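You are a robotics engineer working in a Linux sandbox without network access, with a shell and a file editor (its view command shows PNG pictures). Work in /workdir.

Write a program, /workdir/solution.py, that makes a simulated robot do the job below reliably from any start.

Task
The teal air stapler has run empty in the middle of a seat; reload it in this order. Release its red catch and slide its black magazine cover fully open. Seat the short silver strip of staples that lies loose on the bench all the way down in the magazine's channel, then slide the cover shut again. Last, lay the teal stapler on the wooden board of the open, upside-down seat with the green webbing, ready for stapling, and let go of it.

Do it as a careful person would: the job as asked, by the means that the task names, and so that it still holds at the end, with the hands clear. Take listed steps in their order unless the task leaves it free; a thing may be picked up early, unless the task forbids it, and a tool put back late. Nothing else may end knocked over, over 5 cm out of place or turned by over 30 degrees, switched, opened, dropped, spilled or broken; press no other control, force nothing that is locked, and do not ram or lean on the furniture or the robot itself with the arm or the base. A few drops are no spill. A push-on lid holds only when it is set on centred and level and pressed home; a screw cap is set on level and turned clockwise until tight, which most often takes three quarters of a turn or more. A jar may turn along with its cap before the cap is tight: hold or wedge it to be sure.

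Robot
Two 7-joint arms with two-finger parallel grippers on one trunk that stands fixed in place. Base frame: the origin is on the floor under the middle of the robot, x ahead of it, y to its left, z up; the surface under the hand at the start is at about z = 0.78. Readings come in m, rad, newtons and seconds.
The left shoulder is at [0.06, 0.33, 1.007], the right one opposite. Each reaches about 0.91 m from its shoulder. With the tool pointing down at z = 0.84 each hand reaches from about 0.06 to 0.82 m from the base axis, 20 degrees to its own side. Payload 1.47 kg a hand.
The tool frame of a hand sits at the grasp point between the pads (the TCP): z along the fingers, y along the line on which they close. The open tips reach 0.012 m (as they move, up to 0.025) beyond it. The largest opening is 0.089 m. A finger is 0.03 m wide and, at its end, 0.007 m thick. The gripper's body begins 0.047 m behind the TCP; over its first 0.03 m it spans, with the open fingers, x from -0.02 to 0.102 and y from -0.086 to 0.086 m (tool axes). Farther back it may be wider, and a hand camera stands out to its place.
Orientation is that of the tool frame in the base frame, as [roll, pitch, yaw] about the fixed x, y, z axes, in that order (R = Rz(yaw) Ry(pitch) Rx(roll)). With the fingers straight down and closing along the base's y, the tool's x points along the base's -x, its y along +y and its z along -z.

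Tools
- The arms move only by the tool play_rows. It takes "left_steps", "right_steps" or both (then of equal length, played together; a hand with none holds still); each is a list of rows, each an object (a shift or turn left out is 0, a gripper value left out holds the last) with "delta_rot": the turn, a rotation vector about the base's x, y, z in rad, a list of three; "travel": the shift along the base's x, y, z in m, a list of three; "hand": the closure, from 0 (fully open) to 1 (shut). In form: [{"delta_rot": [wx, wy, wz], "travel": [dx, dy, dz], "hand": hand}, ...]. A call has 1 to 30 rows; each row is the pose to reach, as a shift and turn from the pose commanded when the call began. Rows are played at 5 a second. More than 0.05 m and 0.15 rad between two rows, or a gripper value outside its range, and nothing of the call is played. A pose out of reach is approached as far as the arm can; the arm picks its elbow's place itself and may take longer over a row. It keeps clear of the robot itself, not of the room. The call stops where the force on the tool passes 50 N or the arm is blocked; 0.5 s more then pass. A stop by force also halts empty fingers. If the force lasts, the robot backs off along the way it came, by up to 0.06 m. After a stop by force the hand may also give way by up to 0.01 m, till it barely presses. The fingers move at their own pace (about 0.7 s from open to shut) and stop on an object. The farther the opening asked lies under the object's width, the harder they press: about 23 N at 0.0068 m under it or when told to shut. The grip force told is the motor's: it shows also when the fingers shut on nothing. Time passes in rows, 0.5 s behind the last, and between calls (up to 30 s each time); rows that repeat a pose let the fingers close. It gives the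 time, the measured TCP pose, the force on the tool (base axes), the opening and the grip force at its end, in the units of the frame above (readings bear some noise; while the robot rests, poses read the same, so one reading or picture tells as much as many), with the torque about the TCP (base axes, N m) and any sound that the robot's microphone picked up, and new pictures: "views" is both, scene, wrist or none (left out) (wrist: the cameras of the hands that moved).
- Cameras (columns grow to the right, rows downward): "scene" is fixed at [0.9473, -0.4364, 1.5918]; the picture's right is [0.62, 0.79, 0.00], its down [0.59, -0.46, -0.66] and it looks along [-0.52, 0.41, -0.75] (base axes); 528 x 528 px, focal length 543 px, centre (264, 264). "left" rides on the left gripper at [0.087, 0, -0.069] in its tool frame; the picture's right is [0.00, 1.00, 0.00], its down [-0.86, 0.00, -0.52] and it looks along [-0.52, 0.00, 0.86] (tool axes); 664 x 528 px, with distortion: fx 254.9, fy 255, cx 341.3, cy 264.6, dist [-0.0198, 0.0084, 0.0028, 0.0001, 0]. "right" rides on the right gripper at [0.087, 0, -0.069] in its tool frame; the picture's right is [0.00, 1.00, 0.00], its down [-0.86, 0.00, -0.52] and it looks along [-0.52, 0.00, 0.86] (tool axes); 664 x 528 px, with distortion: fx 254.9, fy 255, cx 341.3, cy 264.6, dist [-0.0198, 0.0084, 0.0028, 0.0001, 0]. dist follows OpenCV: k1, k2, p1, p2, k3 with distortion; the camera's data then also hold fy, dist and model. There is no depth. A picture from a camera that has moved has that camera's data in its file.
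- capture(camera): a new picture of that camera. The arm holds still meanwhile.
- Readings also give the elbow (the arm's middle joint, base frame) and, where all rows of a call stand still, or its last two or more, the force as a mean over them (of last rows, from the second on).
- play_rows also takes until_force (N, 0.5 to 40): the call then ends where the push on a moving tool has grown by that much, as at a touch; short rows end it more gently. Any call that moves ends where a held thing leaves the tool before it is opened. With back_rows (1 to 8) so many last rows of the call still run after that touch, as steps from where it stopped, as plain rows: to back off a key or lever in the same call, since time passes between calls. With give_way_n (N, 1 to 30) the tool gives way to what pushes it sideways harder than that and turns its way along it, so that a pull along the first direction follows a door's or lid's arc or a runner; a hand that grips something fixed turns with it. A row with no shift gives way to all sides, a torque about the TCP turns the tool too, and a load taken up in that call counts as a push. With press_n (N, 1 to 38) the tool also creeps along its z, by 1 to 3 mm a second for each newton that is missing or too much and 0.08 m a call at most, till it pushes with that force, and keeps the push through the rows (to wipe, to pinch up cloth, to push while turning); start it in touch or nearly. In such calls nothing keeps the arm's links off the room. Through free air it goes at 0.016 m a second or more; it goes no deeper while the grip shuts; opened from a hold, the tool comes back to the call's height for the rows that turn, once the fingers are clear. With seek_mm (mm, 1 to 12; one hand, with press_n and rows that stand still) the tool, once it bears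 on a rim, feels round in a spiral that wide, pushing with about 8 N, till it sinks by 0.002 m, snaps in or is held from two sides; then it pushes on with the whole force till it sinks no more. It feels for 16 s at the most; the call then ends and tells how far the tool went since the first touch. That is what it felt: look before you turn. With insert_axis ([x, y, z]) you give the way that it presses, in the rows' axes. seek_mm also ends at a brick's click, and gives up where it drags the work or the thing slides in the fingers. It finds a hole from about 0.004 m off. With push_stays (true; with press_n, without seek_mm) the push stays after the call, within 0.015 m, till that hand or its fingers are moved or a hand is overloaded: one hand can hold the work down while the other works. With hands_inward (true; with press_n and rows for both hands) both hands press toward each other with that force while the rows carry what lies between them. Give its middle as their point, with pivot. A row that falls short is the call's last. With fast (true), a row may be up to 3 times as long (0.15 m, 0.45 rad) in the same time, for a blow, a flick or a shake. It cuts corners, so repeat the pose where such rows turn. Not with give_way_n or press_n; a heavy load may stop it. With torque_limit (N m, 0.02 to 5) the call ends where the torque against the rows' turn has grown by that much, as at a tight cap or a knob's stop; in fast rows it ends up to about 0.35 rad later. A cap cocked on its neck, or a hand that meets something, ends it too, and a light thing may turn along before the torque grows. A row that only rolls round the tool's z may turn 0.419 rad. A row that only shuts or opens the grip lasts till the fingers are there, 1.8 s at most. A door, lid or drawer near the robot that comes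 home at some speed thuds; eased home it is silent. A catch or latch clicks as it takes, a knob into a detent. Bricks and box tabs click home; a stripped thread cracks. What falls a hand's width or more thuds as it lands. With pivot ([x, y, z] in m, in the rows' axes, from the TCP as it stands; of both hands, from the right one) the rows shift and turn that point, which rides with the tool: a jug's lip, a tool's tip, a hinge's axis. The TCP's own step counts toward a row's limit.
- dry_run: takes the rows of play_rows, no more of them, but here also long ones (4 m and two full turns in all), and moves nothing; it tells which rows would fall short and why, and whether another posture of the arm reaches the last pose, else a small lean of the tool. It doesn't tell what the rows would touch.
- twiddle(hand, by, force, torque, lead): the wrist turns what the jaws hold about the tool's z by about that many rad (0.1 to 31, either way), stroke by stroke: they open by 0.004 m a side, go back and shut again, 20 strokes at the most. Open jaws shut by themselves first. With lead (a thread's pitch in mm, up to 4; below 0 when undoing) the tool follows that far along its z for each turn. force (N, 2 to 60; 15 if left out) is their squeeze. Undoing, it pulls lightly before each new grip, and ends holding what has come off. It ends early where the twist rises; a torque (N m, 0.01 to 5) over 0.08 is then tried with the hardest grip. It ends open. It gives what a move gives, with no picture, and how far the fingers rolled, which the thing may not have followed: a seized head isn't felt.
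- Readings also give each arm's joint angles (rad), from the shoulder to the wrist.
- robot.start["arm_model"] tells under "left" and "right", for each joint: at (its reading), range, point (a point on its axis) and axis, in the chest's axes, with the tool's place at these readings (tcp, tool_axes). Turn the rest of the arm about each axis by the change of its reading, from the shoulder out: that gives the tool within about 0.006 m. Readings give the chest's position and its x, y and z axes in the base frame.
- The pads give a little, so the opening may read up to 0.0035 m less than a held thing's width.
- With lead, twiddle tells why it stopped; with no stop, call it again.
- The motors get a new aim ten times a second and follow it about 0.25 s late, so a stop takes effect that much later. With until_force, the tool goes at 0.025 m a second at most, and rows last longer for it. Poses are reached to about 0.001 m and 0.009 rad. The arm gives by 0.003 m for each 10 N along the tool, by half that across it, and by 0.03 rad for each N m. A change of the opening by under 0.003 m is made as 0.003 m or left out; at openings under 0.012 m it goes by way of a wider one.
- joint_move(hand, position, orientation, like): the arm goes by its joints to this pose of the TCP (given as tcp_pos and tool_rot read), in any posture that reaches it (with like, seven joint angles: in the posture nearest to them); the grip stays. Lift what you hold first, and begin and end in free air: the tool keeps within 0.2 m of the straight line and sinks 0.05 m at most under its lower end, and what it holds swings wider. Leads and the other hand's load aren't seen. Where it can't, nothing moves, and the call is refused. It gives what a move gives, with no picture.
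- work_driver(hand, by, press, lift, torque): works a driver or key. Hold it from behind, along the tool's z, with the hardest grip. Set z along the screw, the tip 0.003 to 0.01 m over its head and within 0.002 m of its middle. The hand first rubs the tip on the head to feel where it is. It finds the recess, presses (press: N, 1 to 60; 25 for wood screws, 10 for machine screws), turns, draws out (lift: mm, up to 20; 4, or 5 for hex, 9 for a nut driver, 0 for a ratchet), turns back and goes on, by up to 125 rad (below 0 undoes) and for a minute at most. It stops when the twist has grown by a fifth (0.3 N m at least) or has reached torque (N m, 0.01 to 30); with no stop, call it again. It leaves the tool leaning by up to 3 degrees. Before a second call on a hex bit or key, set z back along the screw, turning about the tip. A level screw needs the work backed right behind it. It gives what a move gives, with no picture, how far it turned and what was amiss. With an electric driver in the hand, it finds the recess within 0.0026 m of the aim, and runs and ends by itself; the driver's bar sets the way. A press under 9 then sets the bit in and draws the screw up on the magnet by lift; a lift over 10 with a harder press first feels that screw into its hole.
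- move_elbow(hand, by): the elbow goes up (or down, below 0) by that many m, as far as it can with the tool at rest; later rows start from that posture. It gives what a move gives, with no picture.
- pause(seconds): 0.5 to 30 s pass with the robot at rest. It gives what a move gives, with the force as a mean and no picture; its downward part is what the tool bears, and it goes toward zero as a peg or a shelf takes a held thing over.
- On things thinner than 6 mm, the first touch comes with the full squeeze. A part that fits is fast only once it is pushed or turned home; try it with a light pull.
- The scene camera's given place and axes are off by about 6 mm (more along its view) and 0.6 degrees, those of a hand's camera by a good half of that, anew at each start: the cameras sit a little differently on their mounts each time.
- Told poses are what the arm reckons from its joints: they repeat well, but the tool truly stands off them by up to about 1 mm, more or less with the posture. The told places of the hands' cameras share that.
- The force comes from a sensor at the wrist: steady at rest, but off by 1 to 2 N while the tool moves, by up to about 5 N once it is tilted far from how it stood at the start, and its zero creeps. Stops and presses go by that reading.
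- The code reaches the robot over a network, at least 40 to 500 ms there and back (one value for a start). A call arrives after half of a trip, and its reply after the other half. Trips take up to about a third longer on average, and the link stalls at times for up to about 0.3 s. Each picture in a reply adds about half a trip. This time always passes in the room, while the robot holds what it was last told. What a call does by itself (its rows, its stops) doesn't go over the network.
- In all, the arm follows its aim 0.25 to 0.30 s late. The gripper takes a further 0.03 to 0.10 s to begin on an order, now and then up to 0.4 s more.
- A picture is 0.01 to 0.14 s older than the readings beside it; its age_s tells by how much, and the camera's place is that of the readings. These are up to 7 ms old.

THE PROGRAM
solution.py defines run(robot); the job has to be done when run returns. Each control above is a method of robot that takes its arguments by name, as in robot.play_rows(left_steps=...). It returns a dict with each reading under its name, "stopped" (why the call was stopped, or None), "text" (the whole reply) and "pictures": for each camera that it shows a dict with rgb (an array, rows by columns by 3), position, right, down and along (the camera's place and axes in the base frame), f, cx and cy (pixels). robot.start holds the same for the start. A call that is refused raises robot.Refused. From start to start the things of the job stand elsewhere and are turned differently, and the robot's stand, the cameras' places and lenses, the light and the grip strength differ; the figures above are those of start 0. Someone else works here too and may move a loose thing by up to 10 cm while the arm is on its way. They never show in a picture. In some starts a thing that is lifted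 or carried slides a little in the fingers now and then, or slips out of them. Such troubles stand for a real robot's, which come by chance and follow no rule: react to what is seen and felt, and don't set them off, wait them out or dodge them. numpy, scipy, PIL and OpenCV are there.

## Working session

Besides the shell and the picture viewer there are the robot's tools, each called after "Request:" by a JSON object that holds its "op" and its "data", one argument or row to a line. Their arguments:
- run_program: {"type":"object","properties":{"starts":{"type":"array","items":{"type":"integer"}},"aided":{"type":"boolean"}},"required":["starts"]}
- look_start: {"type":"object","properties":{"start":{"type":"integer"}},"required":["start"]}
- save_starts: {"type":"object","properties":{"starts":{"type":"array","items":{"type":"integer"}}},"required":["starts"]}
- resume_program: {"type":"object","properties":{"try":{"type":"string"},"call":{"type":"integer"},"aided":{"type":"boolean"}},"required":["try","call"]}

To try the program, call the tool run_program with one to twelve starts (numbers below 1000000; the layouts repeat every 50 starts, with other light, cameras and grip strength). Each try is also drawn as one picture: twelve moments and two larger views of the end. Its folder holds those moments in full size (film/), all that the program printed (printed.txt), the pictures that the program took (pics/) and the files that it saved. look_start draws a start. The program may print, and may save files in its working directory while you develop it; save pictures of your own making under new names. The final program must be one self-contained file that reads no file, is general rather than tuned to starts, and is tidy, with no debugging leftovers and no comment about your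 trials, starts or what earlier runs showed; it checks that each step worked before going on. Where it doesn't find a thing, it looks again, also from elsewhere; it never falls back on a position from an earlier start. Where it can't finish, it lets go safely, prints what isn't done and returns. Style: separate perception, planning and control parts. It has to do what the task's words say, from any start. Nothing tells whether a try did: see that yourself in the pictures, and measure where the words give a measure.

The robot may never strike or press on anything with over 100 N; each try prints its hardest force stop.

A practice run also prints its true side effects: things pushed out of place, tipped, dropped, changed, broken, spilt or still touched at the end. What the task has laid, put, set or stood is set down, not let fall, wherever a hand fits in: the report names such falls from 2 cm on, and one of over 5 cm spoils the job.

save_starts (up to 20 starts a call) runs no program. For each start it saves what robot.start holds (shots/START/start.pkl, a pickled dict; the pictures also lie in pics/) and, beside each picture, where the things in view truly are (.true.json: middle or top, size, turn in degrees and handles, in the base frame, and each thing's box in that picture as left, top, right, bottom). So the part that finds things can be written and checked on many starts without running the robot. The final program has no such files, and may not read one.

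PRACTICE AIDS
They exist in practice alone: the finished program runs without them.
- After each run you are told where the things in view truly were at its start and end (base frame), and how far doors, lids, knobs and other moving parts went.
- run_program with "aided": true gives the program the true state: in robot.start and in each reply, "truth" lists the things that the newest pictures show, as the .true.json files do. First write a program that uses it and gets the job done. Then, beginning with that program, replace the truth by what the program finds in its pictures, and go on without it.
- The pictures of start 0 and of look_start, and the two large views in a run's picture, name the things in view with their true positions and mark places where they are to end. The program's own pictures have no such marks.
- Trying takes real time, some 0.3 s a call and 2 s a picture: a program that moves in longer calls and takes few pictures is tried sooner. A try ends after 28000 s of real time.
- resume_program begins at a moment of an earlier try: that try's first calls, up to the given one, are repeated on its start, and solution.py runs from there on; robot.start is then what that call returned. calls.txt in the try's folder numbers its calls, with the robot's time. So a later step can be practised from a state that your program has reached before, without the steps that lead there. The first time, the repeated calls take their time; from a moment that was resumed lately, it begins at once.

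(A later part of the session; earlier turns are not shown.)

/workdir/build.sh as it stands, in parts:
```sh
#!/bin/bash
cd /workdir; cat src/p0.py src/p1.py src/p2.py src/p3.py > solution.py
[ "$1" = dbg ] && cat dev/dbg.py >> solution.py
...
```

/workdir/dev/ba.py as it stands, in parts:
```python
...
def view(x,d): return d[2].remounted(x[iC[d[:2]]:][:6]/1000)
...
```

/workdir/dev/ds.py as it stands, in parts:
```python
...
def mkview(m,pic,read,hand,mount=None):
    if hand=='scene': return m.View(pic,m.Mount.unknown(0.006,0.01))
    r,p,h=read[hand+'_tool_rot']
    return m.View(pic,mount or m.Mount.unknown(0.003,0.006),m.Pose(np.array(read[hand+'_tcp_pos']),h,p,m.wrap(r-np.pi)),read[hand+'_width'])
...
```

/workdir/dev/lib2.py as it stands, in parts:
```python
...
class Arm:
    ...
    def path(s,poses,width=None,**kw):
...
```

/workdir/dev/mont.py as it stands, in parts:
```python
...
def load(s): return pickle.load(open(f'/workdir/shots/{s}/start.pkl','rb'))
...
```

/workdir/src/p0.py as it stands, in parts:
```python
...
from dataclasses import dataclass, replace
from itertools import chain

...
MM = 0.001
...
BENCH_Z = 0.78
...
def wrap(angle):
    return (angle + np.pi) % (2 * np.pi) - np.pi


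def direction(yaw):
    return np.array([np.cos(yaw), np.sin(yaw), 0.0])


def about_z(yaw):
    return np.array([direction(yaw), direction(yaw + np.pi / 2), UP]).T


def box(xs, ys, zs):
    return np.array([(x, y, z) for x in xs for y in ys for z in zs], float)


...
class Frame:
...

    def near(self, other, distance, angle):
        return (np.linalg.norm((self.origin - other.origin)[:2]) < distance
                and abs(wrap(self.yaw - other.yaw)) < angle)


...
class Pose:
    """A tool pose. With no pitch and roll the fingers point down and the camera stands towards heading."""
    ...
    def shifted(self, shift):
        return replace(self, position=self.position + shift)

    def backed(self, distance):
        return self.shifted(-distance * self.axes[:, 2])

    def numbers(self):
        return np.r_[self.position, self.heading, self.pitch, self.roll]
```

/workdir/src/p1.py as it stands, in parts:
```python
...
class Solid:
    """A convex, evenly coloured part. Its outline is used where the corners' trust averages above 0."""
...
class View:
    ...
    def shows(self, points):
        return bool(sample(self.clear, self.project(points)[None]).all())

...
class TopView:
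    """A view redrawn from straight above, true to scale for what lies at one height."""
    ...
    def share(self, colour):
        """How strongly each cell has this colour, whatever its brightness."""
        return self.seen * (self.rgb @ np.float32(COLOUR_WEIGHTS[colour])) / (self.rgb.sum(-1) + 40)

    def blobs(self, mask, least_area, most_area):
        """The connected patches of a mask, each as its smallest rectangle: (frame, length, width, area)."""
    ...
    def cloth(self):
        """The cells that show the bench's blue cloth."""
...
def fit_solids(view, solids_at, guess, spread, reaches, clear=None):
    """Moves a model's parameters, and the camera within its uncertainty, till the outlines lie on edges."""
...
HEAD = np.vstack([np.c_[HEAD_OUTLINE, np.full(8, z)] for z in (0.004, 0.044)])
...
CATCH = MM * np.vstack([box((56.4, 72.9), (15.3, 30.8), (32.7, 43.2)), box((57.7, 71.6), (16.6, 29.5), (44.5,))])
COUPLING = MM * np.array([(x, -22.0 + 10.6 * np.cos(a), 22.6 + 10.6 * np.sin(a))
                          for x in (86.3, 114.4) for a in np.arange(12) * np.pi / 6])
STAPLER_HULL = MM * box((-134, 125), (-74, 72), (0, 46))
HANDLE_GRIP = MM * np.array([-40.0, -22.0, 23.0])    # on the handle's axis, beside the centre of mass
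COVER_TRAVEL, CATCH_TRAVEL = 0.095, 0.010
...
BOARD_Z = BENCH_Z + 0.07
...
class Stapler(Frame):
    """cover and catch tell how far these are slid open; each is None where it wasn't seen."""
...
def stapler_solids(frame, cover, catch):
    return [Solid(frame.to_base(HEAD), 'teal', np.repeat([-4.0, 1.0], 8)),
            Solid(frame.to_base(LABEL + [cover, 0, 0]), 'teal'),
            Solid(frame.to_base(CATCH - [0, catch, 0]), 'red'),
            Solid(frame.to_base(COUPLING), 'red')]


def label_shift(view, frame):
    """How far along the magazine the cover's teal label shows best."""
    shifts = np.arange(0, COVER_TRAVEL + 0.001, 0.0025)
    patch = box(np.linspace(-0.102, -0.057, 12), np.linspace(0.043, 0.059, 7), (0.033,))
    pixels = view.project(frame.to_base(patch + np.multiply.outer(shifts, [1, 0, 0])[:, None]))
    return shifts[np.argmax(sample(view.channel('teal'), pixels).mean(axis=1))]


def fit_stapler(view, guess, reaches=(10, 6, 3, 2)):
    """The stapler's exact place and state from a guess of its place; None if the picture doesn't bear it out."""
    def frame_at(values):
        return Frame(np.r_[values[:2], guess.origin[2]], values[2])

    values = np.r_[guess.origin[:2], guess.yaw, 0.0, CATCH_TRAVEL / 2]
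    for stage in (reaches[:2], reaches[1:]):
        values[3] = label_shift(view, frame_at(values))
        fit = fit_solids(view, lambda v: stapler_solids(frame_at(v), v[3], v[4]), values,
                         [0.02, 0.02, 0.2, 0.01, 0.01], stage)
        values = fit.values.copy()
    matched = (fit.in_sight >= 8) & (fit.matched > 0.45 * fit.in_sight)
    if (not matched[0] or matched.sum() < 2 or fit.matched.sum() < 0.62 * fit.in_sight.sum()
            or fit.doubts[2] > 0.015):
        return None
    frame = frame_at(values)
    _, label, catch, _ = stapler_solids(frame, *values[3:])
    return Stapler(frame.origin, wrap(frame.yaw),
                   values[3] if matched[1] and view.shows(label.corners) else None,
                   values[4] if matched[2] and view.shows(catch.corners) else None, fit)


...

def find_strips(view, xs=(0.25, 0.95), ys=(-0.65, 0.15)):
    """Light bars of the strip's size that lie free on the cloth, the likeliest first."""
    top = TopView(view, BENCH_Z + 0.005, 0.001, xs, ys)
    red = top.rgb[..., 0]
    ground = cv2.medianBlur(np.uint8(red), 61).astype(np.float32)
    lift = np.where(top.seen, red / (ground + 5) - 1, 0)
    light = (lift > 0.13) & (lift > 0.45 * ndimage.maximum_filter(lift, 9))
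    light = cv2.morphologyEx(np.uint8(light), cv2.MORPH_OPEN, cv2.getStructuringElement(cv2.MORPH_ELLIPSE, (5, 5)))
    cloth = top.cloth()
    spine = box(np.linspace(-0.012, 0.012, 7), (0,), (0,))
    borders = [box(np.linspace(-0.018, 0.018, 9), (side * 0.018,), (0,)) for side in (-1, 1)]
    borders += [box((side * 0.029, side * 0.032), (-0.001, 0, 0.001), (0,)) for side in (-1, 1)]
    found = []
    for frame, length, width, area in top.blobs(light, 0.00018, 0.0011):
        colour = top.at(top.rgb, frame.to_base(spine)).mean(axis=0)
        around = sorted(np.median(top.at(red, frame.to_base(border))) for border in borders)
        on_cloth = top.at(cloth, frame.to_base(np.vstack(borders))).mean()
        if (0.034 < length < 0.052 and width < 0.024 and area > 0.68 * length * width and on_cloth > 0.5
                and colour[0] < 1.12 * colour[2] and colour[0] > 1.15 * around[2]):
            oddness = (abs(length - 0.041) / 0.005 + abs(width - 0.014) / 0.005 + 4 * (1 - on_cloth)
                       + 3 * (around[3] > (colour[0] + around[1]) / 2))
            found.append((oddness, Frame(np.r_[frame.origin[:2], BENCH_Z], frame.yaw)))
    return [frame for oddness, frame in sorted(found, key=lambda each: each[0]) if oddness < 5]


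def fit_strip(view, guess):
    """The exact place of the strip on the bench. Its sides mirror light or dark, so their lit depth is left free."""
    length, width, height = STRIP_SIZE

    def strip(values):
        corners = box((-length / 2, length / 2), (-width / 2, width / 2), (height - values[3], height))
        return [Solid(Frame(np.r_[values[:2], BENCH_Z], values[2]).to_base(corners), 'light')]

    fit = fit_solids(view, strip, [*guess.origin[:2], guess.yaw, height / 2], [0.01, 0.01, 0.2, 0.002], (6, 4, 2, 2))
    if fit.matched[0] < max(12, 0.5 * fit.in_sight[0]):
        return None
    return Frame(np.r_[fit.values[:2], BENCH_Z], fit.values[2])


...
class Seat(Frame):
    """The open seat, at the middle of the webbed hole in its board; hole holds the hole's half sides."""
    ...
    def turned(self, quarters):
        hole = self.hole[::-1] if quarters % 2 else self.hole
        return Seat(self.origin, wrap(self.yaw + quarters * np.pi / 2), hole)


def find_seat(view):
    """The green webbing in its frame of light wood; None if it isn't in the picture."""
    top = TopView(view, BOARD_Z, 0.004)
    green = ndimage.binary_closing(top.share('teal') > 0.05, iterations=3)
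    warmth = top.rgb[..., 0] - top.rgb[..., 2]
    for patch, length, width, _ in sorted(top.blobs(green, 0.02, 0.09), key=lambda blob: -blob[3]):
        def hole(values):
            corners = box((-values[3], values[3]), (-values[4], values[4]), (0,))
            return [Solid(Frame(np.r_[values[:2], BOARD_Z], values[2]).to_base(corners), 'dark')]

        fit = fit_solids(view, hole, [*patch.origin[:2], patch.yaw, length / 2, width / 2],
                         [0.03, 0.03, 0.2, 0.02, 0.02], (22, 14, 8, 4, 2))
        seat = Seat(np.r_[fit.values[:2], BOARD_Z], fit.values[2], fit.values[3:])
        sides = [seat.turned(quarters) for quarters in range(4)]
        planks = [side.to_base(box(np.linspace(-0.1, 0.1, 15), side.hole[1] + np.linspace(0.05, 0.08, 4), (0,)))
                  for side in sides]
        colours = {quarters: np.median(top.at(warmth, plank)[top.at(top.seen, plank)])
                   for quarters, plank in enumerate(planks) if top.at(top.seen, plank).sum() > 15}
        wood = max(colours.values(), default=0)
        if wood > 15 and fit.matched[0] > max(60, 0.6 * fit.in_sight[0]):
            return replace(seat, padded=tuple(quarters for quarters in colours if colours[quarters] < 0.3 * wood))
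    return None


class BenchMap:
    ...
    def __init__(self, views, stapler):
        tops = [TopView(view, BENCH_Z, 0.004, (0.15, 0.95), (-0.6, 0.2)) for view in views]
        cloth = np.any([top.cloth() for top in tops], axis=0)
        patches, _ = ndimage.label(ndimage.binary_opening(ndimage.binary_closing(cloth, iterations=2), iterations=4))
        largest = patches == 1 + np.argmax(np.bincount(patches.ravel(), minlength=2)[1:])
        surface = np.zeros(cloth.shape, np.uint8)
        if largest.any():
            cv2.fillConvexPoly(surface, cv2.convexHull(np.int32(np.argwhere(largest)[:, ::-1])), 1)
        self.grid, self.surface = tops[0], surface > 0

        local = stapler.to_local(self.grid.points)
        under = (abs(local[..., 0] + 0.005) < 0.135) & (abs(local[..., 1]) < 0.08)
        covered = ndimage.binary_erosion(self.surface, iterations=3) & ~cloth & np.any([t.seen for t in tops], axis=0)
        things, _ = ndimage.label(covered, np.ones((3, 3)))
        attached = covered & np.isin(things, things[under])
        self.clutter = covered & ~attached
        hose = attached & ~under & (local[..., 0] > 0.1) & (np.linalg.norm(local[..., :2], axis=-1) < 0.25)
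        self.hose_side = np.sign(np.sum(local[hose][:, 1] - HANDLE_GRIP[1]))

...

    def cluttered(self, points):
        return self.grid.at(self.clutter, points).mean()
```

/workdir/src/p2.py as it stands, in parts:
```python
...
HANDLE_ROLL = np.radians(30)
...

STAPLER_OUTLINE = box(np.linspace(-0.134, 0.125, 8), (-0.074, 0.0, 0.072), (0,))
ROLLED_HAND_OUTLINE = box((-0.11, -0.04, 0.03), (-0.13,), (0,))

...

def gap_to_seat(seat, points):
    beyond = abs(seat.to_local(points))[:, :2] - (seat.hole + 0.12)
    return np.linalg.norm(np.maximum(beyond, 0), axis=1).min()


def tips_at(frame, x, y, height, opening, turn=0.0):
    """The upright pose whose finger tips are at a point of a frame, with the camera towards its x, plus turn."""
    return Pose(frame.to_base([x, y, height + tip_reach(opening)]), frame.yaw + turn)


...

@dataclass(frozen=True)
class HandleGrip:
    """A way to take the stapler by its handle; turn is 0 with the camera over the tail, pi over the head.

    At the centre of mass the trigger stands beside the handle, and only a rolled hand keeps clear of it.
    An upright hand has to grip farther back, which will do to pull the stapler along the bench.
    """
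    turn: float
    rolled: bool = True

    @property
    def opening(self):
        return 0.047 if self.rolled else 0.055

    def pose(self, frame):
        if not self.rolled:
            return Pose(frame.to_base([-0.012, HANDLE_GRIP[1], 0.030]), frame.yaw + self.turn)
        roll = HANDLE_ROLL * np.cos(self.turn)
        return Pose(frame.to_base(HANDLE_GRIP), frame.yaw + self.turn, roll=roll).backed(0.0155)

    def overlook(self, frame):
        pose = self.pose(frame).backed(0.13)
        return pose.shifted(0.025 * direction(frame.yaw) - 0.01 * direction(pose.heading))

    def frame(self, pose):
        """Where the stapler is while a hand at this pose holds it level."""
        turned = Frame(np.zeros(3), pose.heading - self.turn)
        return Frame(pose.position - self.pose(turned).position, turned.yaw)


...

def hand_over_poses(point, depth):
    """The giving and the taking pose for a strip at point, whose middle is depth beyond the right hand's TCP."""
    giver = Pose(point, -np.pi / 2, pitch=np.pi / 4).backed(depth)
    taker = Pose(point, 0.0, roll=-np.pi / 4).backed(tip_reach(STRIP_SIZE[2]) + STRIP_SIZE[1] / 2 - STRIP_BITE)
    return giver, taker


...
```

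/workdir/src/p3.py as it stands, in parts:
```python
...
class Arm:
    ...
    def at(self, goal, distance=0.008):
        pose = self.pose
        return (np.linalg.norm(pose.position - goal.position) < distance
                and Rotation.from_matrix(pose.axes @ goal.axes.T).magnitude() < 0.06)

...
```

Request:
{"op": "run_program", "data": {
  "starts": [21,63,115],
  "aided": true
}}

```text
start 21: the program ran to its end; ended at 178 s after 92 calls; force stops 0; side effects: none; picture: runs/021_start21/film.png
truly, at the start (base frame, m): magazine cover middle [0.548, -0.29, 0.813], slid to 0.0 (shut 0.0, open 0.095); staple strip middle [0.66, -0.29, 0.783], turned -28.0 degrees; teal stapler magazine top [0.56, -0.238, 0.797], turned -103.0 degrees; air stapler middle [0.496, -0.287, 0.803], turned -103.0 degrees; board of the open seat top [0.574, 0.358, 0.85], turned -121.0 degrees; loose thread middle [0.469, 0.095, 0.781]; loose thread middle [0.578, 0.05, 0.781]; teal stapler catch middle [0.507, -0.359, 0.816], slid to -0.0 (shut 0.0, open 0.01); stapler trigger middle [0.523, -0.242, 0.803], turned to -0.0 degrees (shut 0.0, open 17.0); seat cover edge middle [0.569, 0.36, 0.841], its own corners [[0.505, 0.678, 0.882], [0.251, 0.263, 0.882], [0.64, 0.062, 0.885], [0.869, 0.438, 0.886]], 36% lying open; open seat middle [0.572, 0.355, 0.817], turned -121.0 degrees
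truly, at the end (base frame, m): magazine cover middle [0.493, -0.271, 0.813], slid to 0.095 (shut 0.0, open 0.095); staple strip middle [0.59, -0.134, 0.786], turned 0.0 degrees; teal stapler magazine top [0.5, -0.123, 0.797], turned -93.0 degrees; air stapler middle [0.446, -0.183, 0.803], turned -93.0 degrees; board of the open seat top [0.574, 0.358, 0.85], turned -121.0 degrees; stapler trigger middle [0.464, -0.134, 0.803], turned to -0.0 degrees (shut 0.0, open 17.0); teal stapler catch middle [0.46, -0.25, 0.816], slid to 0.01 (shut 0.0, open 0.01); loose thread middle [0.789, -0.197, 0.781]; loose thread middle [0.847, -0.169, 0.781]; loose thread middle [0.925, -0.042, 0.781]; flat screwdriver middle [0.767, -0.324, 0.791], turned 132.0 degrees; striped phone middle [0.918, -0.195, 0.785], turned -150.0 degrees; loose thread middle [0.731, -0.413, 0.781]; seat standing on its edge middle [0.652, -0.782, 1.022], turned -57.0 degrees
truly, parts that move: magazine cover slides from 0 (shut) to 95 (open) mm: 0 at the start, 0 to 95 on the way, 95 at the end; teal stapler catch slides from 0 (shut) to 10 (open) mm: -0 at the start, -0 to 10 on the way, 10 at the end; stapler trigger turns from 0 (shut) to 17 (open) degrees: -0 at the start, -0 to -0 on the way, -0 at the end
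Done: find the things.
Done: put the stapler where both hands reach it.
Done: release the catch.
Done: open the cover.
Stopped: enough. Not done: seat the strip; shut the cover; lay the stapler on the board.

start 63: the program ran to its end; ended at 166 s after 92 calls; force stops 0; side effects: none; picture: runs/021_start63/film.png
truly, at the start (base frame, m): magazine cover middle [0.647, -0.213, 0.813], slid to 0.0 (shut 0.0, open 0.095); staple strip middle [0.66, -0.34, 0.783], turned -28.0 degrees; teal stapler magazine top [0.7, -0.212, 0.797], turned -179.0 degrees; air stapler middle [0.637, -0.162, 0.803], turned -179.0 degrees; board of the open seat top [0.574, 0.308, 0.85], turned -121.0 degrees; loose thread middle [0.469, 0.045, 0.781]; loose thread middle [0.578, 0.0, 0.781]; seat cover edge middle [0.569, 0.31, 0.841], its own corners [[0.505, 0.628, 0.882], [0.251, 0.213, 0.882], [0.64, 0.012, 0.885], [0.869, 0.388, 0.886]], 36% lying open; teal stapler catch middle [0.571, -0.191, 0.816], slid to -0.0 (shut 0.0, open 0.01); open seat middle [0.572, 0.305, 0.817], turned -121.0 degrees; seat wadding middle [0.379, 0.421, 0.841], its own corners [[0.455, 0.57, 0.852], [0.281, 0.3, 0.854], [0.281, 0.243, 0.829], [0.493, 0.589, 0.829]], 86% lying open
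truly, at the end (base frame, m): magazine cover middle [0.489, -0.27, 0.813], slid to 0.095 (shut 0.0, open 0.095); staple strip middle [0.585, -0.167, 0.783], turned 1.0 degrees; teal stapler magazine top [0.498, -0.123, 0.797], turned -94.0 degrees; air stapler middle [0.443, -0.182, 0.803], turned -94.0 degrees; board of the open seat top [0.574, 0.308, 0.85], turned -121.0 degrees; stapler trigger middle [0.462, -0.133, 0.803], turned to -0.0 degrees (shut 0.0, open 17.0); teal stapler catch middle [0.456, -0.25, 0.816], slid to 0.01 (shut 0.0, open 0.01); loose thread middle [0.789, -0.247, 0.781]; loose thread middle [0.847, -0.219, 0.781]; loose thread middle [0.925, -0.092, 0.781]; flat screwdriver middle [0.767, -0.374, 0.791], turned 132.0 degrees; striped phone middle [0.918, -0.245, 0.785], turned -150.0 degrees; loose thread middle [0.731, -0.463, 0.781]
truly, parts that move: magazine cover slides from 0 (shut) to 95 (open) mm: 0 at the start, 0 to 95 on the way, 95 at the end; teal stapler catch slides from 0 (shut) to 10 (open) mm: -0 at the start, -0 to 10 on the way, 10 at the end; stapler trigger turns from 0 (shut) to 17 (open) degrees: -0 at the start, -0 to -0 on the way, -0 at the end
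Done: find the things.
Done: put the stapler where both hands reach it.
Done: release the catch.
Done: open the cover.
Stopped: enough. Not done: seat the strip; shut the cover; lay the stapler on the board.

start 115: the program ran to its end; ended at 160 s after 86 calls; force stops 0; side effects: none; picture: runs/021_start115/film.png
truly, at the start (base frame, m): magazine cover middle [0.503, -0.3, 0.813], slid to 0.0 (shut 0.0, open 0.095); staple strip middle [0.66, -0.34, 0.783], turned -28.0 degrees; teal stapler magazine top [0.555, -0.3, 0.797], turned -179.0 degrees; air stapler middle [0.493, -0.249, 0.803], turned -179.0 degrees; board of the open seat top [0.574, 0.308, 0.85], turned -121.0 degrees; loose thread middle [0.578, 0.0, 0.781]; loose thread middle [0.469, 0.045, 0.781]; teal stapler catch middle [0.426, -0.277, 0.816], slid to -0.0 (shut 0.0, open 0.01); seat cover edge middle [0.569, 0.31, 0.841], its own corners [[0.505, 0.628, 0.882], [0.251, 0.213, 0.882], [0.64, 0.012, 0.885], [0.869, 0.388, 0.886]], 36% lying open; stapler trigger middle [0.542, -0.264, 0.803], turned to -0.0 degrees (shut 0.0, open 17.0); open seat middle [0.572, 0.305, 0.817], turned -121.0 degrees; loose thread middle [0.799, 0.095, 0.781]; loose thread middle [0.731, -0.463, 0.781]; seat standing on its edge middle [0.651, -0.832, 1.022], turned -57.0 degrees; flat screwdriver middle [0.767, -0.374, 0.791], turned 132.0 degrees; loose thread middle [0.789, -0.247, 0.781]
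truly, at the end (base frame, m): magazine cover middle [0.482, -0.279, 0.813], slid to 0.095 (shut 0.0, open 0.095); staple strip middle [0.585, -0.172, 0.783], turned 1.0 degrees; teal stapler magazine top [0.502, -0.133, 0.797], turned -98.0 degrees; air stapler middle [0.443, -0.187, 0.803], turned -98.0 degrees; board of the open seat top [0.574, 0.308, 0.85], turned -121.0 degrees; stapler trigger middle [0.465, -0.14, 0.803], turned to -0.0 degrees (shut 0.0, open 17.0); teal stapler catch middle [0.45, -0.256, 0.816], slid to 0.01 (shut 0.0, open 0.01); loose thread middle [0.789, -0.247, 0.781]; loose thread middle [0.847, -0.219, 0.781]; loose thread middle [0.925, -0.092, 0.781]; flat screwdriver middle [0.767, -0.374, 0.791], turned 132.0 degrees; striped phone middle [0.918, -0.245, 0.785], turned -150.0 degrees; loose thread middle [0.731, -0.463, 0.781]
truly, parts that move: magazine cover slides from 0 (shut) to 95 (open) mm: 0 at the start, 0 to 95 on the way, 95 at the end; teal stapler catch slides from 0 (shut) to 10 (open) mm: -0 at the start, -0 to 10 on the way, 10 at the end; stapler trigger turns from 0 (shut) to 17 (open) degrees: -0 at the start, -0 to -0 on the way, -0 at the end
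Done: find the things.
Done: put the stapler where both hands reach it.
Done: release the catch.
Done: open the cover.
Stopped: enough. Not done: seat the strip; shut the cover; lay the stapler on the board.
```

```bash
cd /workdir && python3 - <<'E'
import glob,pickle,numpy as np,cv2
rows=[]
for d in sorted(glob.glob('runs/021_*')):
    ims=[]
    for t in ('picked_right','before_right','before_left','taken_left'):
        p=pickle.load(open(f'{d}/d_{t}.pkl','rb'))
        ims.append(cv2.resize(p['pic']['rgb'][190:370,240:440,::-1],None,fx=2,fy=2,interpolation=cv2.INTER_CUBIC))
    rows.append(np.hstack(ims))
cv2.imwrite('/tmp/a.png',np.vstack(rows))
E
```

```text
(no output)
```

View /tmp/a.png

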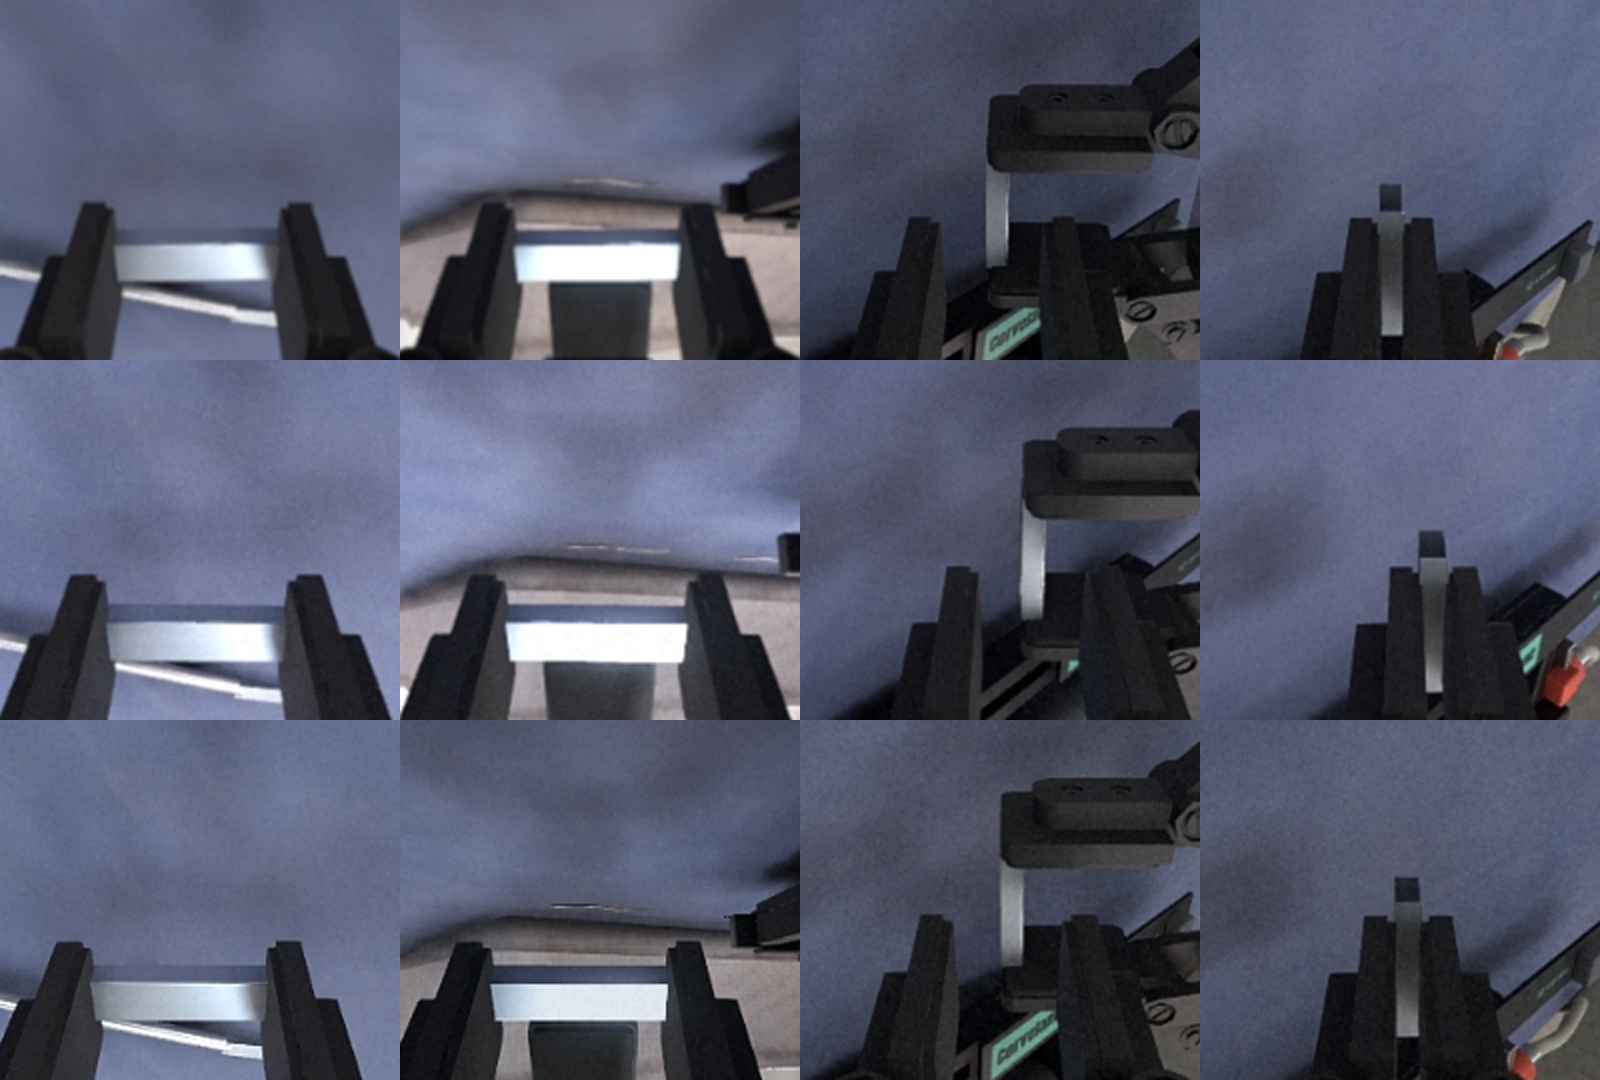

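```bash
cd /workdir && python3 dev/tr.py 021_start115 45 125 | grep 'push_knob\|stapler True\|steady.* l ' | cut -c1-125; python3 - <<'E'
import glob,pickle,numpy as np,sys
sys.path.insert(0,'/workdir/dev'); import ds
m=ds.lib('p0','p1')
for d in sorted(glob.glob('/workdir/runs/021_*')):
    for t,h in (('picked_right','right'),('before_right','right'),('taken_left','left')):
        p=pickle.load(open(f'{d}/d_{t}.pkl','rb')); v=ds.mkview(m,p['pic'],p['read'],h); s=p['truth']['staple strip']
        print(d[-8:],t,((np.array(s['centre'])-v.tool.position)@v.tool.axes*1000).round(1),s['yaw'],s['tilt'])
E
```

```text
  51.9 steady_stapler play l [0.4469, -0.0861, 0.8698] h86 w0.0 F [0.0, -0.4, 0.0]
  54.7 steady_stapler play l [0.4456, -0.0871, 0.8499] h86 w0.0 F [0.0, -0.1, 0.3] TOUCH
  56.5 steady_stapler play l [0.4458, -0.0872, 0.8498] h86 w0.0 F [-3.6, 4.7, 11.1]
  58.9 push_knob play r [0.486, -0.2576, 0.8573] h-94 w0.0 F [0.1, 0.2, 0.0]
  61.1 push_knob play r [0.4853, -0.2575, 0.8424] h-94 w0.0 F [-0.3, -0.4, 0.7] TOUCH
  62.0 push_knob play r [0.4861, -0.2578, 0.8435] h-94 w0.0 F [0.1, 0.4, 0.2]
  63.2 push_knob play r [0.4757, -0.2562, 0.8445] h-94 w0.0 F [2.5, -0.2, -0.8]
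  69.2 push_knob play r [0.461, -0.2574, 0.8449] h-95 w0.0 F [4.0, -2.0, -0.4]
  70.2 push_knob play r [0.4673, -0.256, 0.8474] h-94 w0.0 F [0.1, 0.3, -0.1]
  71.4 push_knob play r [0.4682, -0.2565, 0.8727] h-94 w0.0 F [0.0, -0.1, 0.4]
  72.8 stop_steadying play l [0.4453, -0.0869, 0.8636] h86 w0.0 F [-0.1, 0.0, -0.2]
      stapler True [ 0.4415 -0.1868  0.78  ] -97.7 cover 0.2 catch 10.1 ([31, 38, 32, 49], [31, 38, 32, 52]) ('TRUE', [0.443,
      stapler True [ 0.4417 -0.1865  0.78  ] -97.7 cover 0.3 catch 10.2 ([31, 37, 32, 52], [31, 37, 32, 54]) ('TRUE', [0.443,
  87.5 steady_stapler play l [0.4444, -0.087, 0.8692] h82 w0.0 F [-0.1, -0.6, -0.2]
  90.2 steady_stapler play l [0.4458, -0.0869, 0.8499] h82 w0.0 F [-0.3, 0.0, 0.0] TOUCH
  92.1 steady_stapler play l [0.4459, -0.087, 0.8498] h82 w0.0 F [-3.5, 4.7, 10.9]
  94.7 push_knob play r [0.491, -0.2067, 0.857] h-98 w0.0 F [0.1, -0.3, 0.1]
  97.5 push_knob play r [0.4902, -0.2052, 0.8378] h-98 w0.0 F [-0.1, 0.0, 0.5] TOUCH
  98.3 push_knob play r [0.4908, -0.2058, 0.8402] h-98 w0.0 F [-0.2, -0.2, 0.2]
 102.9 push_knob play r [0.4779, -0.3014, 0.8395] h-98 w0.0 F [0.0, 0.4, -0.1]
 106.0 push_knob play r [0.4763, -0.3053, 0.8397] h-98 w0.0 F [0.6, 1.2, 0.3] TOUCH
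 107.1 push_knob play r [0.4786, -0.2969, 0.8417] h-98 w0.0 F [0.2, 0.0, 0.1]
 108.1 push_knob play r [0.478, -0.2974, 0.8668] h-98 w0.0 F [-0.2, 0.0, 0.1]
 109.3 stop_steadying play l [0.4454, -0.087, 0.8625] h82 w0.0 F [-0.2, -0.4, -0.7]
      stapler True [ 0.4416 -0.1878  0.78  ] -97.9 cover 95.1 catch 10.3 ([32, 53, 32, 49], [32, 53, 32, 53]) ('TRUE', [0.443
start115 picked_right [-0.6  0.3 21.7] -28.0 0
start115 before_right [-0.9 -0.4 21.9] 0.0 45
start115 taken_left [ 0.8  0.2 23.8] 0.0 45
_start21 picked_right [ 0.4 -1.  21.1] -28.0 0
_start21 before_right [-0.4 -0.9 20.9] 0.0 45
_start21 taken_left [ 0.7  0.2 23.7] 0.0 45
_start63 picked_right [ 1.9  0.1 21.7] -28.0 0
_start63 before_right [ 2.2  0.2 20.9] 0.0 45
_start63 taken_left [-0.   0.  26.3] 0.0 45
```

```bash
cd /workdir && mkdir -p dev/v1 && cp src/p?.py dev/v1/ && python3 - <<'E'
def sub(p,a,b,n=1):
    assert p.count(a)>=1,a
    return p.replace(a,b) if n==0 else p.replace(a,b,n)
def between(p,a,b,new):
    i=p.index(a); j=p.index(b,i); return p[:i]+new+p[j:]
# ---------------- geometry
p=open('src/p0.py').read()
p=between(p,"def about_z(yaw):","def box(","")
p=between(p,"@dataclass(frozen=True)\nclass Frame:","    def near(",'''@dataclass(frozen=True)
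class Frame:
    """Where a thing lies: a point of its underside, its turn about the vertical and its tilt."""
    origin: np.ndarray
    yaw: float
    pitch: float = 0.0
    roll: float = 0.0

    @cached_property
    def axes(self):
        return Rotation.from_euler('xyz', [self.roll, self.pitch, self.yaw]).as_matrix()

    def to_base(self, points):
        return np.asarray(points, float) @ self.axes.T + self.origin

    def to_local(self, points):
        return (np.asarray(points, float) - self.origin) @ self.axes

    def level_at(self, height):
        return Frame(np.r_[self.origin[:2], height], self.yaw)

''')
p=sub(p,'''    def numbers(self):''','''    def within(self, frame):
        """This pose, taken as given in a frame, in the base frame."""
        roll, pitch, heading = Rotation.from_matrix(frame.axes @ self.axes).as_euler('xyz')
        return Pose(frame.to_base(self.position), heading, pitch, wrap(roll - np.pi))

    def numbers(self):''')
p=sub(p,"from itertools import chain","from functools import cached_property\nfrom itertools import chain, product")
open('src/p0.py','w').write(p)
# ---------------- perception
p=open('src/p1.py').read()
p=between(p,"def fit_stapler(","def find_strips(",'''def fit_stapler(view, guess, flat=True):
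    """The stapler's exact place and state from a guess of its place; None if the picture doesn't bear it out.

    Unless it is known to lie flat at the guess's height, its height and tilt are fitted too.
    """
    def solids_at(values):
        return stapler_solids(Frame(values[:3], *values[3:6]), *values[6:])

    freedom = 1e-4 if flat else 1.0
    spread = [0.02, 0.02, 0.02 * freedom, 0.2, 0.3 * freedom, 0.3 * freedom, 0.01, 0.01]
    values = np.r_[guess.origin, guess.yaw, guess.pitch, guess.roll, 0.0, CATCH_TRAVEL / 2]
    for reaches in [(10, 6), (6, 3, 2)] if flat else [(18, 14, 10), (10, 6, 4), (4, 2, 2)]:
        values[6] = label_shift(view, Frame(values[:3], *values[3:6]))
        fit = fit_solids(view, solids_at, values, spread, reaches)
        values = fit.values.copy()
    matched = (fit.in_sight >= 8) & (fit.matched > 0.45 * fit.in_sight)
    if (not matched[0] or matched.sum() < (2 if flat else 3) or fit.matched.sum() < 0.62 * fit.in_sight.sum()
            or fit.doubts[3] > 0.015):
        return None
    shown = matched & [view.shows(solid.corners) for solid in solids_at(values)]
    return Stapler(values[:3], wrap(values[3]), *values[4:6],
                   values[6] if shown[1] else None, values[7] if shown[2] else None, fit)


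def guess_stapler(view, level):
    """Places where the stapler may lie at this height: pairs of teal and red patches that are as far apart as its parts."""
    top = TopView(view, level + 0.035, 0.003)
    green = top.rgb[..., 1] * (top.share('teal') > 0.055)
    teal = ndimage.binary_opening((green > 70) & (green > 0.6 * ndimage.maximum_filter(green, 25)), iterations=2)
    heads, reds = top.blobs(teal, 0.0012, 0.013), top.blobs(top.share('red') > 0.15, 0.00008, 0.0022)
    for firsts, first_part, second_part, slack in ((heads, HEAD, COUPLING, 0.025), (heads, HEAD, CATCH, 0.025),
                                                   (reds, CATCH, COUPLING, 0.012)):
        model = (second_part.mean(axis=0) - first_part.mean(axis=0))[:2]
        for (first, *_), (second, *_) in product(firsts, reds):
            link = second.origin - first.origin
            if abs(np.linalg.norm(link) - np.linalg.norm(model)) < slack:
                yaw = np.arctan2(link[1], link[0]) - np.arctan2(model[1], model[0])
                yield Frame(Frame(second.origin, yaw).to_base(-second_part.mean(axis=0)), yaw).level_at(level)


def best_of(staplers):
    return max(filter(None, staplers), key=lambda stapler: stapler.fit.matched.sum(), default=None)


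def follow_stapler(view, guess, seat):
    """The stapler near a guess. Clear of the seat it lies flat on the bench; on or against the seat it may not."""
    if seat.gap_to(guess.to_base(STAPLER_OUTLINE)) > 0:
        return fit_stapler(view, guess.level_at(BENCH_Z))
    return fit_stapler(view, guess, flat=False)


def find_stapler(view, seat):
    """The stapler anywhere in the picture, or None."""
    guesses = [guess for level in (BENCH_Z, BENCH_Z + 0.04, BOARD_Z + 0.005) for guess in guess_stapler(view, level)
               if level == BENCH_Z or seat.gap_to(guess.to_base(STAPLER_OUTLINE)) == 0]
    return best_of(follow_stapler(view, guess, seat) for guess in guesses)


''')
p=sub(p,"STAPLER_HULL = MM * box((-134, 125), (-74, 72), (0, 46))","STAPLER_OUTLINE = MM * box(np.linspace(-134, 125, 8), (-74, 0, 72), (0,))")
p=sub(p,'''def find_strips(view, xs=(0.25, 0.95), ys=(-0.65, 0.15)):
    """Light bars of the strip's size that lie free on the cloth, the likeliest first."""
    top = TopView(view, BENCH_Z + 0.005, 0.001, xs, ys)''','''def find_strips(view, level=BENCH_Z, xs=(0.25, 0.95), ys=(-0.65, 0.15)):
    """Light bars of the strip's size that lie free on the cloth or on a higher level, the likeliest first."""
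    top = TopView(view, level + 0.005, 0.001, xs, ys)''')
p=sub(p,"    cloth = top.cloth()\n    spine","    cloth = top.cloth() if level == BENCH_Z else top.seen\n    spine")
p=sub(p,"found.append((oddness, Frame(np.r_[frame.origin[:2], BENCH_Z], frame.yaw)))","found.append((oddness, frame.level_at(level)))")
p=sub(p,"The exact place of the strip on the bench. Its","The exact place of the strip. Its")
p=sub(p,"return [Solid(Frame(np.r_[values[:2], BENCH_Z], values[2]).to_base(corners), 'light')]","return [Solid(Frame(np.r_[values[:2], guess.origin[2]], values[2]).to_base(corners), 'light')]")
p=sub(p,"return Frame(np.r_[fit.values[:2], BENCH_Z], fit.values[2])","return Frame(np.r_[fit.values[:2], guess.origin[2]], fit.values[2])")
p=sub(p,'''        return Seat(self.origin, wrap(self.yaw + quarters * np.pi / 2), hole)
''','''        return Seat(self.origin, wrap(self.yaw + quarters * np.pi / 2), hole=hole)

    def gap_to(self, points):
        """How far the nearest of some points is from the seat's outside, seen from above."""
        beyond = abs(self.to_local(points))[:, :2] - (self.hole + 0.12)
        return np.linalg.norm(np.maximum(beyond, 0), axis=1).min()
''')
p=sub(p,"seat = Seat(np.r_[fit.values[:2], BOARD_Z], fit.values[2], fit.values[3:])","seat = Seat(np.r_[fit.values[:2], BOARD_Z], fit.values[2], hole=fit.values[3:])")
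p=sub(p,"        self.grid, self.surface = tops[0], surface > 0\n","        self.grid, self.surface, self.cloth = tops[0], surface > 0, cloth\n")
p=sub(p,'''    def cluttered(self, points):''','''    def covered(self, points):
        return 1 - self.grid.at(self.cloth, points).mean()

    def cluttered(self, points):''')
open('src/p1.py','w').write(p)
# ---------------- planning
p=open('src/p2.py').read()
p=sub(p,"STAPLER_OUTLINE = box(np.linspace(-0.134, 0.125, 8), (-0.074, 0.0, 0.072), (0,))\n","")
p=between(p,"def gap_to_seat(","def tips_at(","")
p=sub(p,"gap_to_seat(seat, ","seat.gap_to(",0)
p=between(p,"    def pose(self, frame):","    def frame(self, pose):",'''    def pose(self, frame):
        if not self.rolled:
            return Pose(np.array([-0.012, HANDLE_GRIP[1], 0.030]), self.turn).within(frame)
        return Pose(HANDLE_GRIP, self.turn, roll=HANDLE_ROLL * np.cos(self.turn)).backed(0.0155).within(frame)

    def overlook(self, frame):
        pose = self.pose(frame).backed(0.13)
        return pose.shifted(0.025 * direction(frame.yaw) - 0.01 * direction(pose.heading))

''')
p=sub(p,"def hand_over_poses(",'''def plan_strip_drag(strip, bench):
    """A short shift of the strip to where the fingers have room at both its ends."""
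    ends = strip.to_base(box(np.outer((-1, 1), np.arange(0.024, 0.042, 0.004)).ravel(), np.linspace(-0.02, 0.02, 9), (0,)))
    body = strip.to_base(box(np.linspace(-0.02, 0.02, 9), (-0.006, 0.0, 0.006), (0,)))
    shifts = [length * direction(angle) for length in (0.02, 0.035) for angle in np.arange(12) * np.pi / 6]
    return min(shifts, key=lambda shift: bench.covered(ends + shift) + 0.3 * bench.covered(body + shift))


def hand_over_poses(''')
open('src/p2.py','w').write(p)
E
grep -n "about_z\|gap_to_seat\|BOARD_Z\|BENCH_Z" src/p3.py | cut -c1-160; grep -n about_z src/p[012].py
```

```text
5:TRAVEL_Z = BENCH_Z + 0.18
234:        self.stapler = self.search('stapler', lambda view: find_stapler(view) or find_stapler(view, BOARD_Z),
317:        self.set_stapler_down(arm, grip, Frame(np.r_[here.origin[:2], BENCH_Z], here.yaw), unloaded)
436:        if touched and abs(bench - BENCH_Z) < 0.003:
477:            arm.feel(replace(upright, position=np.r_[upright.position[:2], BENCH_Z + 0.018]), 3)
559:            if self.stapler.origin[2] > BENCH_Z + 0.03:
571:                    arm.feel(arm.pose.shifted(UP * (BENCH_Z + 0.015 - arm.pose.position[2])), 12, speed=0.02)
```

```bash
cd /workdir && wc -l src/*.py && cat build.sh && cat src/p0.py
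```

```text
  103 src/p0.py
  476 src/p1.py
  117 src/p1a.py
  188 src/p2.py
  595 src/p3.py
 1479 total
#!/bin/bash
cd /workdir; cat src/p0.py src/p1.py src/p2.py src/p3.py > solution.py
[ "$1" = dbg ] && cat dev/dbg.py >> solution.py
python3 -m py_compile solution.py; rm -rf __pycache__; wc -l solution.py
"""Reloads the teal air stapler and lays it on the board of the open seat.

The stapler is first put down on a free place that both hands reach. The left hand holds it while
the right hand works catch and cover. The strip lies flat but fits the channel only on edge, so the
right hand takes it by its ends and passes it to the left hand, which takes it by its faces.

Parts: geometry, perception, planning, control. Lengths are in m, angles in rad, forces in N.
"""
import copy
from dataclasses import dataclass, replace
from functools import cached_property
from itertools import chain, product

import cv2
import numpy as np
from scipy import ndimage
from scipy.linalg import block_diag
from scipy.spatial.transform import Rotation

# ======================================================================================================
# Geometry
# ======================================================================================================

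MM = 0.001
UP = np.array([0.0, 0.0, 1.0])
BENCH_Z = 0.78
MAX_OPENING = 0.089


def wrap(angle):
    return (angle + np.pi) % (2 * np.pi) - np.pi


def direction(yaw):
    return np.array([np.cos(yaw), np.sin(yaw), 0.0])


def box(xs, ys, zs):
    return np.array([(x, y, z) for x in xs for y in ys for z in zs], float)


def tip_reach(opening):
    """How far the finger tips stand beyond the TCP at this opening."""
    return MM * np.interp(opening / MM, [0, 14, 22, 36, 47, 54, 63, 71, 80, 89],
                          [24.8, 25.3, 25.4, 24.5, 23.5, 22.5, 20.7, 18.4, 15.6, 12.3])


@dataclass(frozen=True)
class Frame:
    """Where a thing lies: a point of its underside, its turn about the vertical and its tilt."""
    origin: np.ndarray
    yaw: float
    pitch: float = 0.0
    roll: float = 0.0

    @cached_property
    def axes(self):
        return Rotation.from_euler('xyz', [self.roll, self.pitch, self.yaw]).as_matrix()

    def to_base(self, points):
        return np.asarray(points, float) @ self.axes.T + self.origin

    def to_local(self, points):
        return (np.asarray(points, float) - self.origin) @ self.axes

    def level_at(self, height):
        return Frame(np.r_[self.origin[:2], height], self.yaw)

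    def near(self, other, distance, angle):
        return (np.linalg.norm((self.origin - other.origin)[:2]) < distance
                and abs(wrap(self.yaw - other.yaw)) < angle)


@dataclass(frozen=True)
class Pose:
    """A tool pose. With no pitch and roll the fingers point down and the camera stands towards heading."""
    position: np.ndarray
    heading: float
    pitch: float = 0.0
    roll: float = 0.0

    @property
    def axes(self):
        return Rotation.from_euler('xyz', [np.pi + self.roll, self.pitch, self.heading]).as_matrix()

    def to_base(self, points):
        return np.asarray(points, float) @ self.axes.T + self.position

    def shifted(self, shift):
        return replace(self, position=self.position + shift)

    def backed(self, distance):
        return self.shifted(-distance * self.axes[:, 2])

    def within(self, frame):
        """This pose, taken as given in a frame, in the base frame."""
        roll, pitch, heading = Rotation.from_matrix(frame.axes @ self.axes).as_euler('xyz')
        return Pose(frame.to_base(self.position), heading, pitch, wrap(roll - np.pi))

    def numbers(self):
        return np.r_[self.position, self.heading, self.pitch, self.roll]
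```

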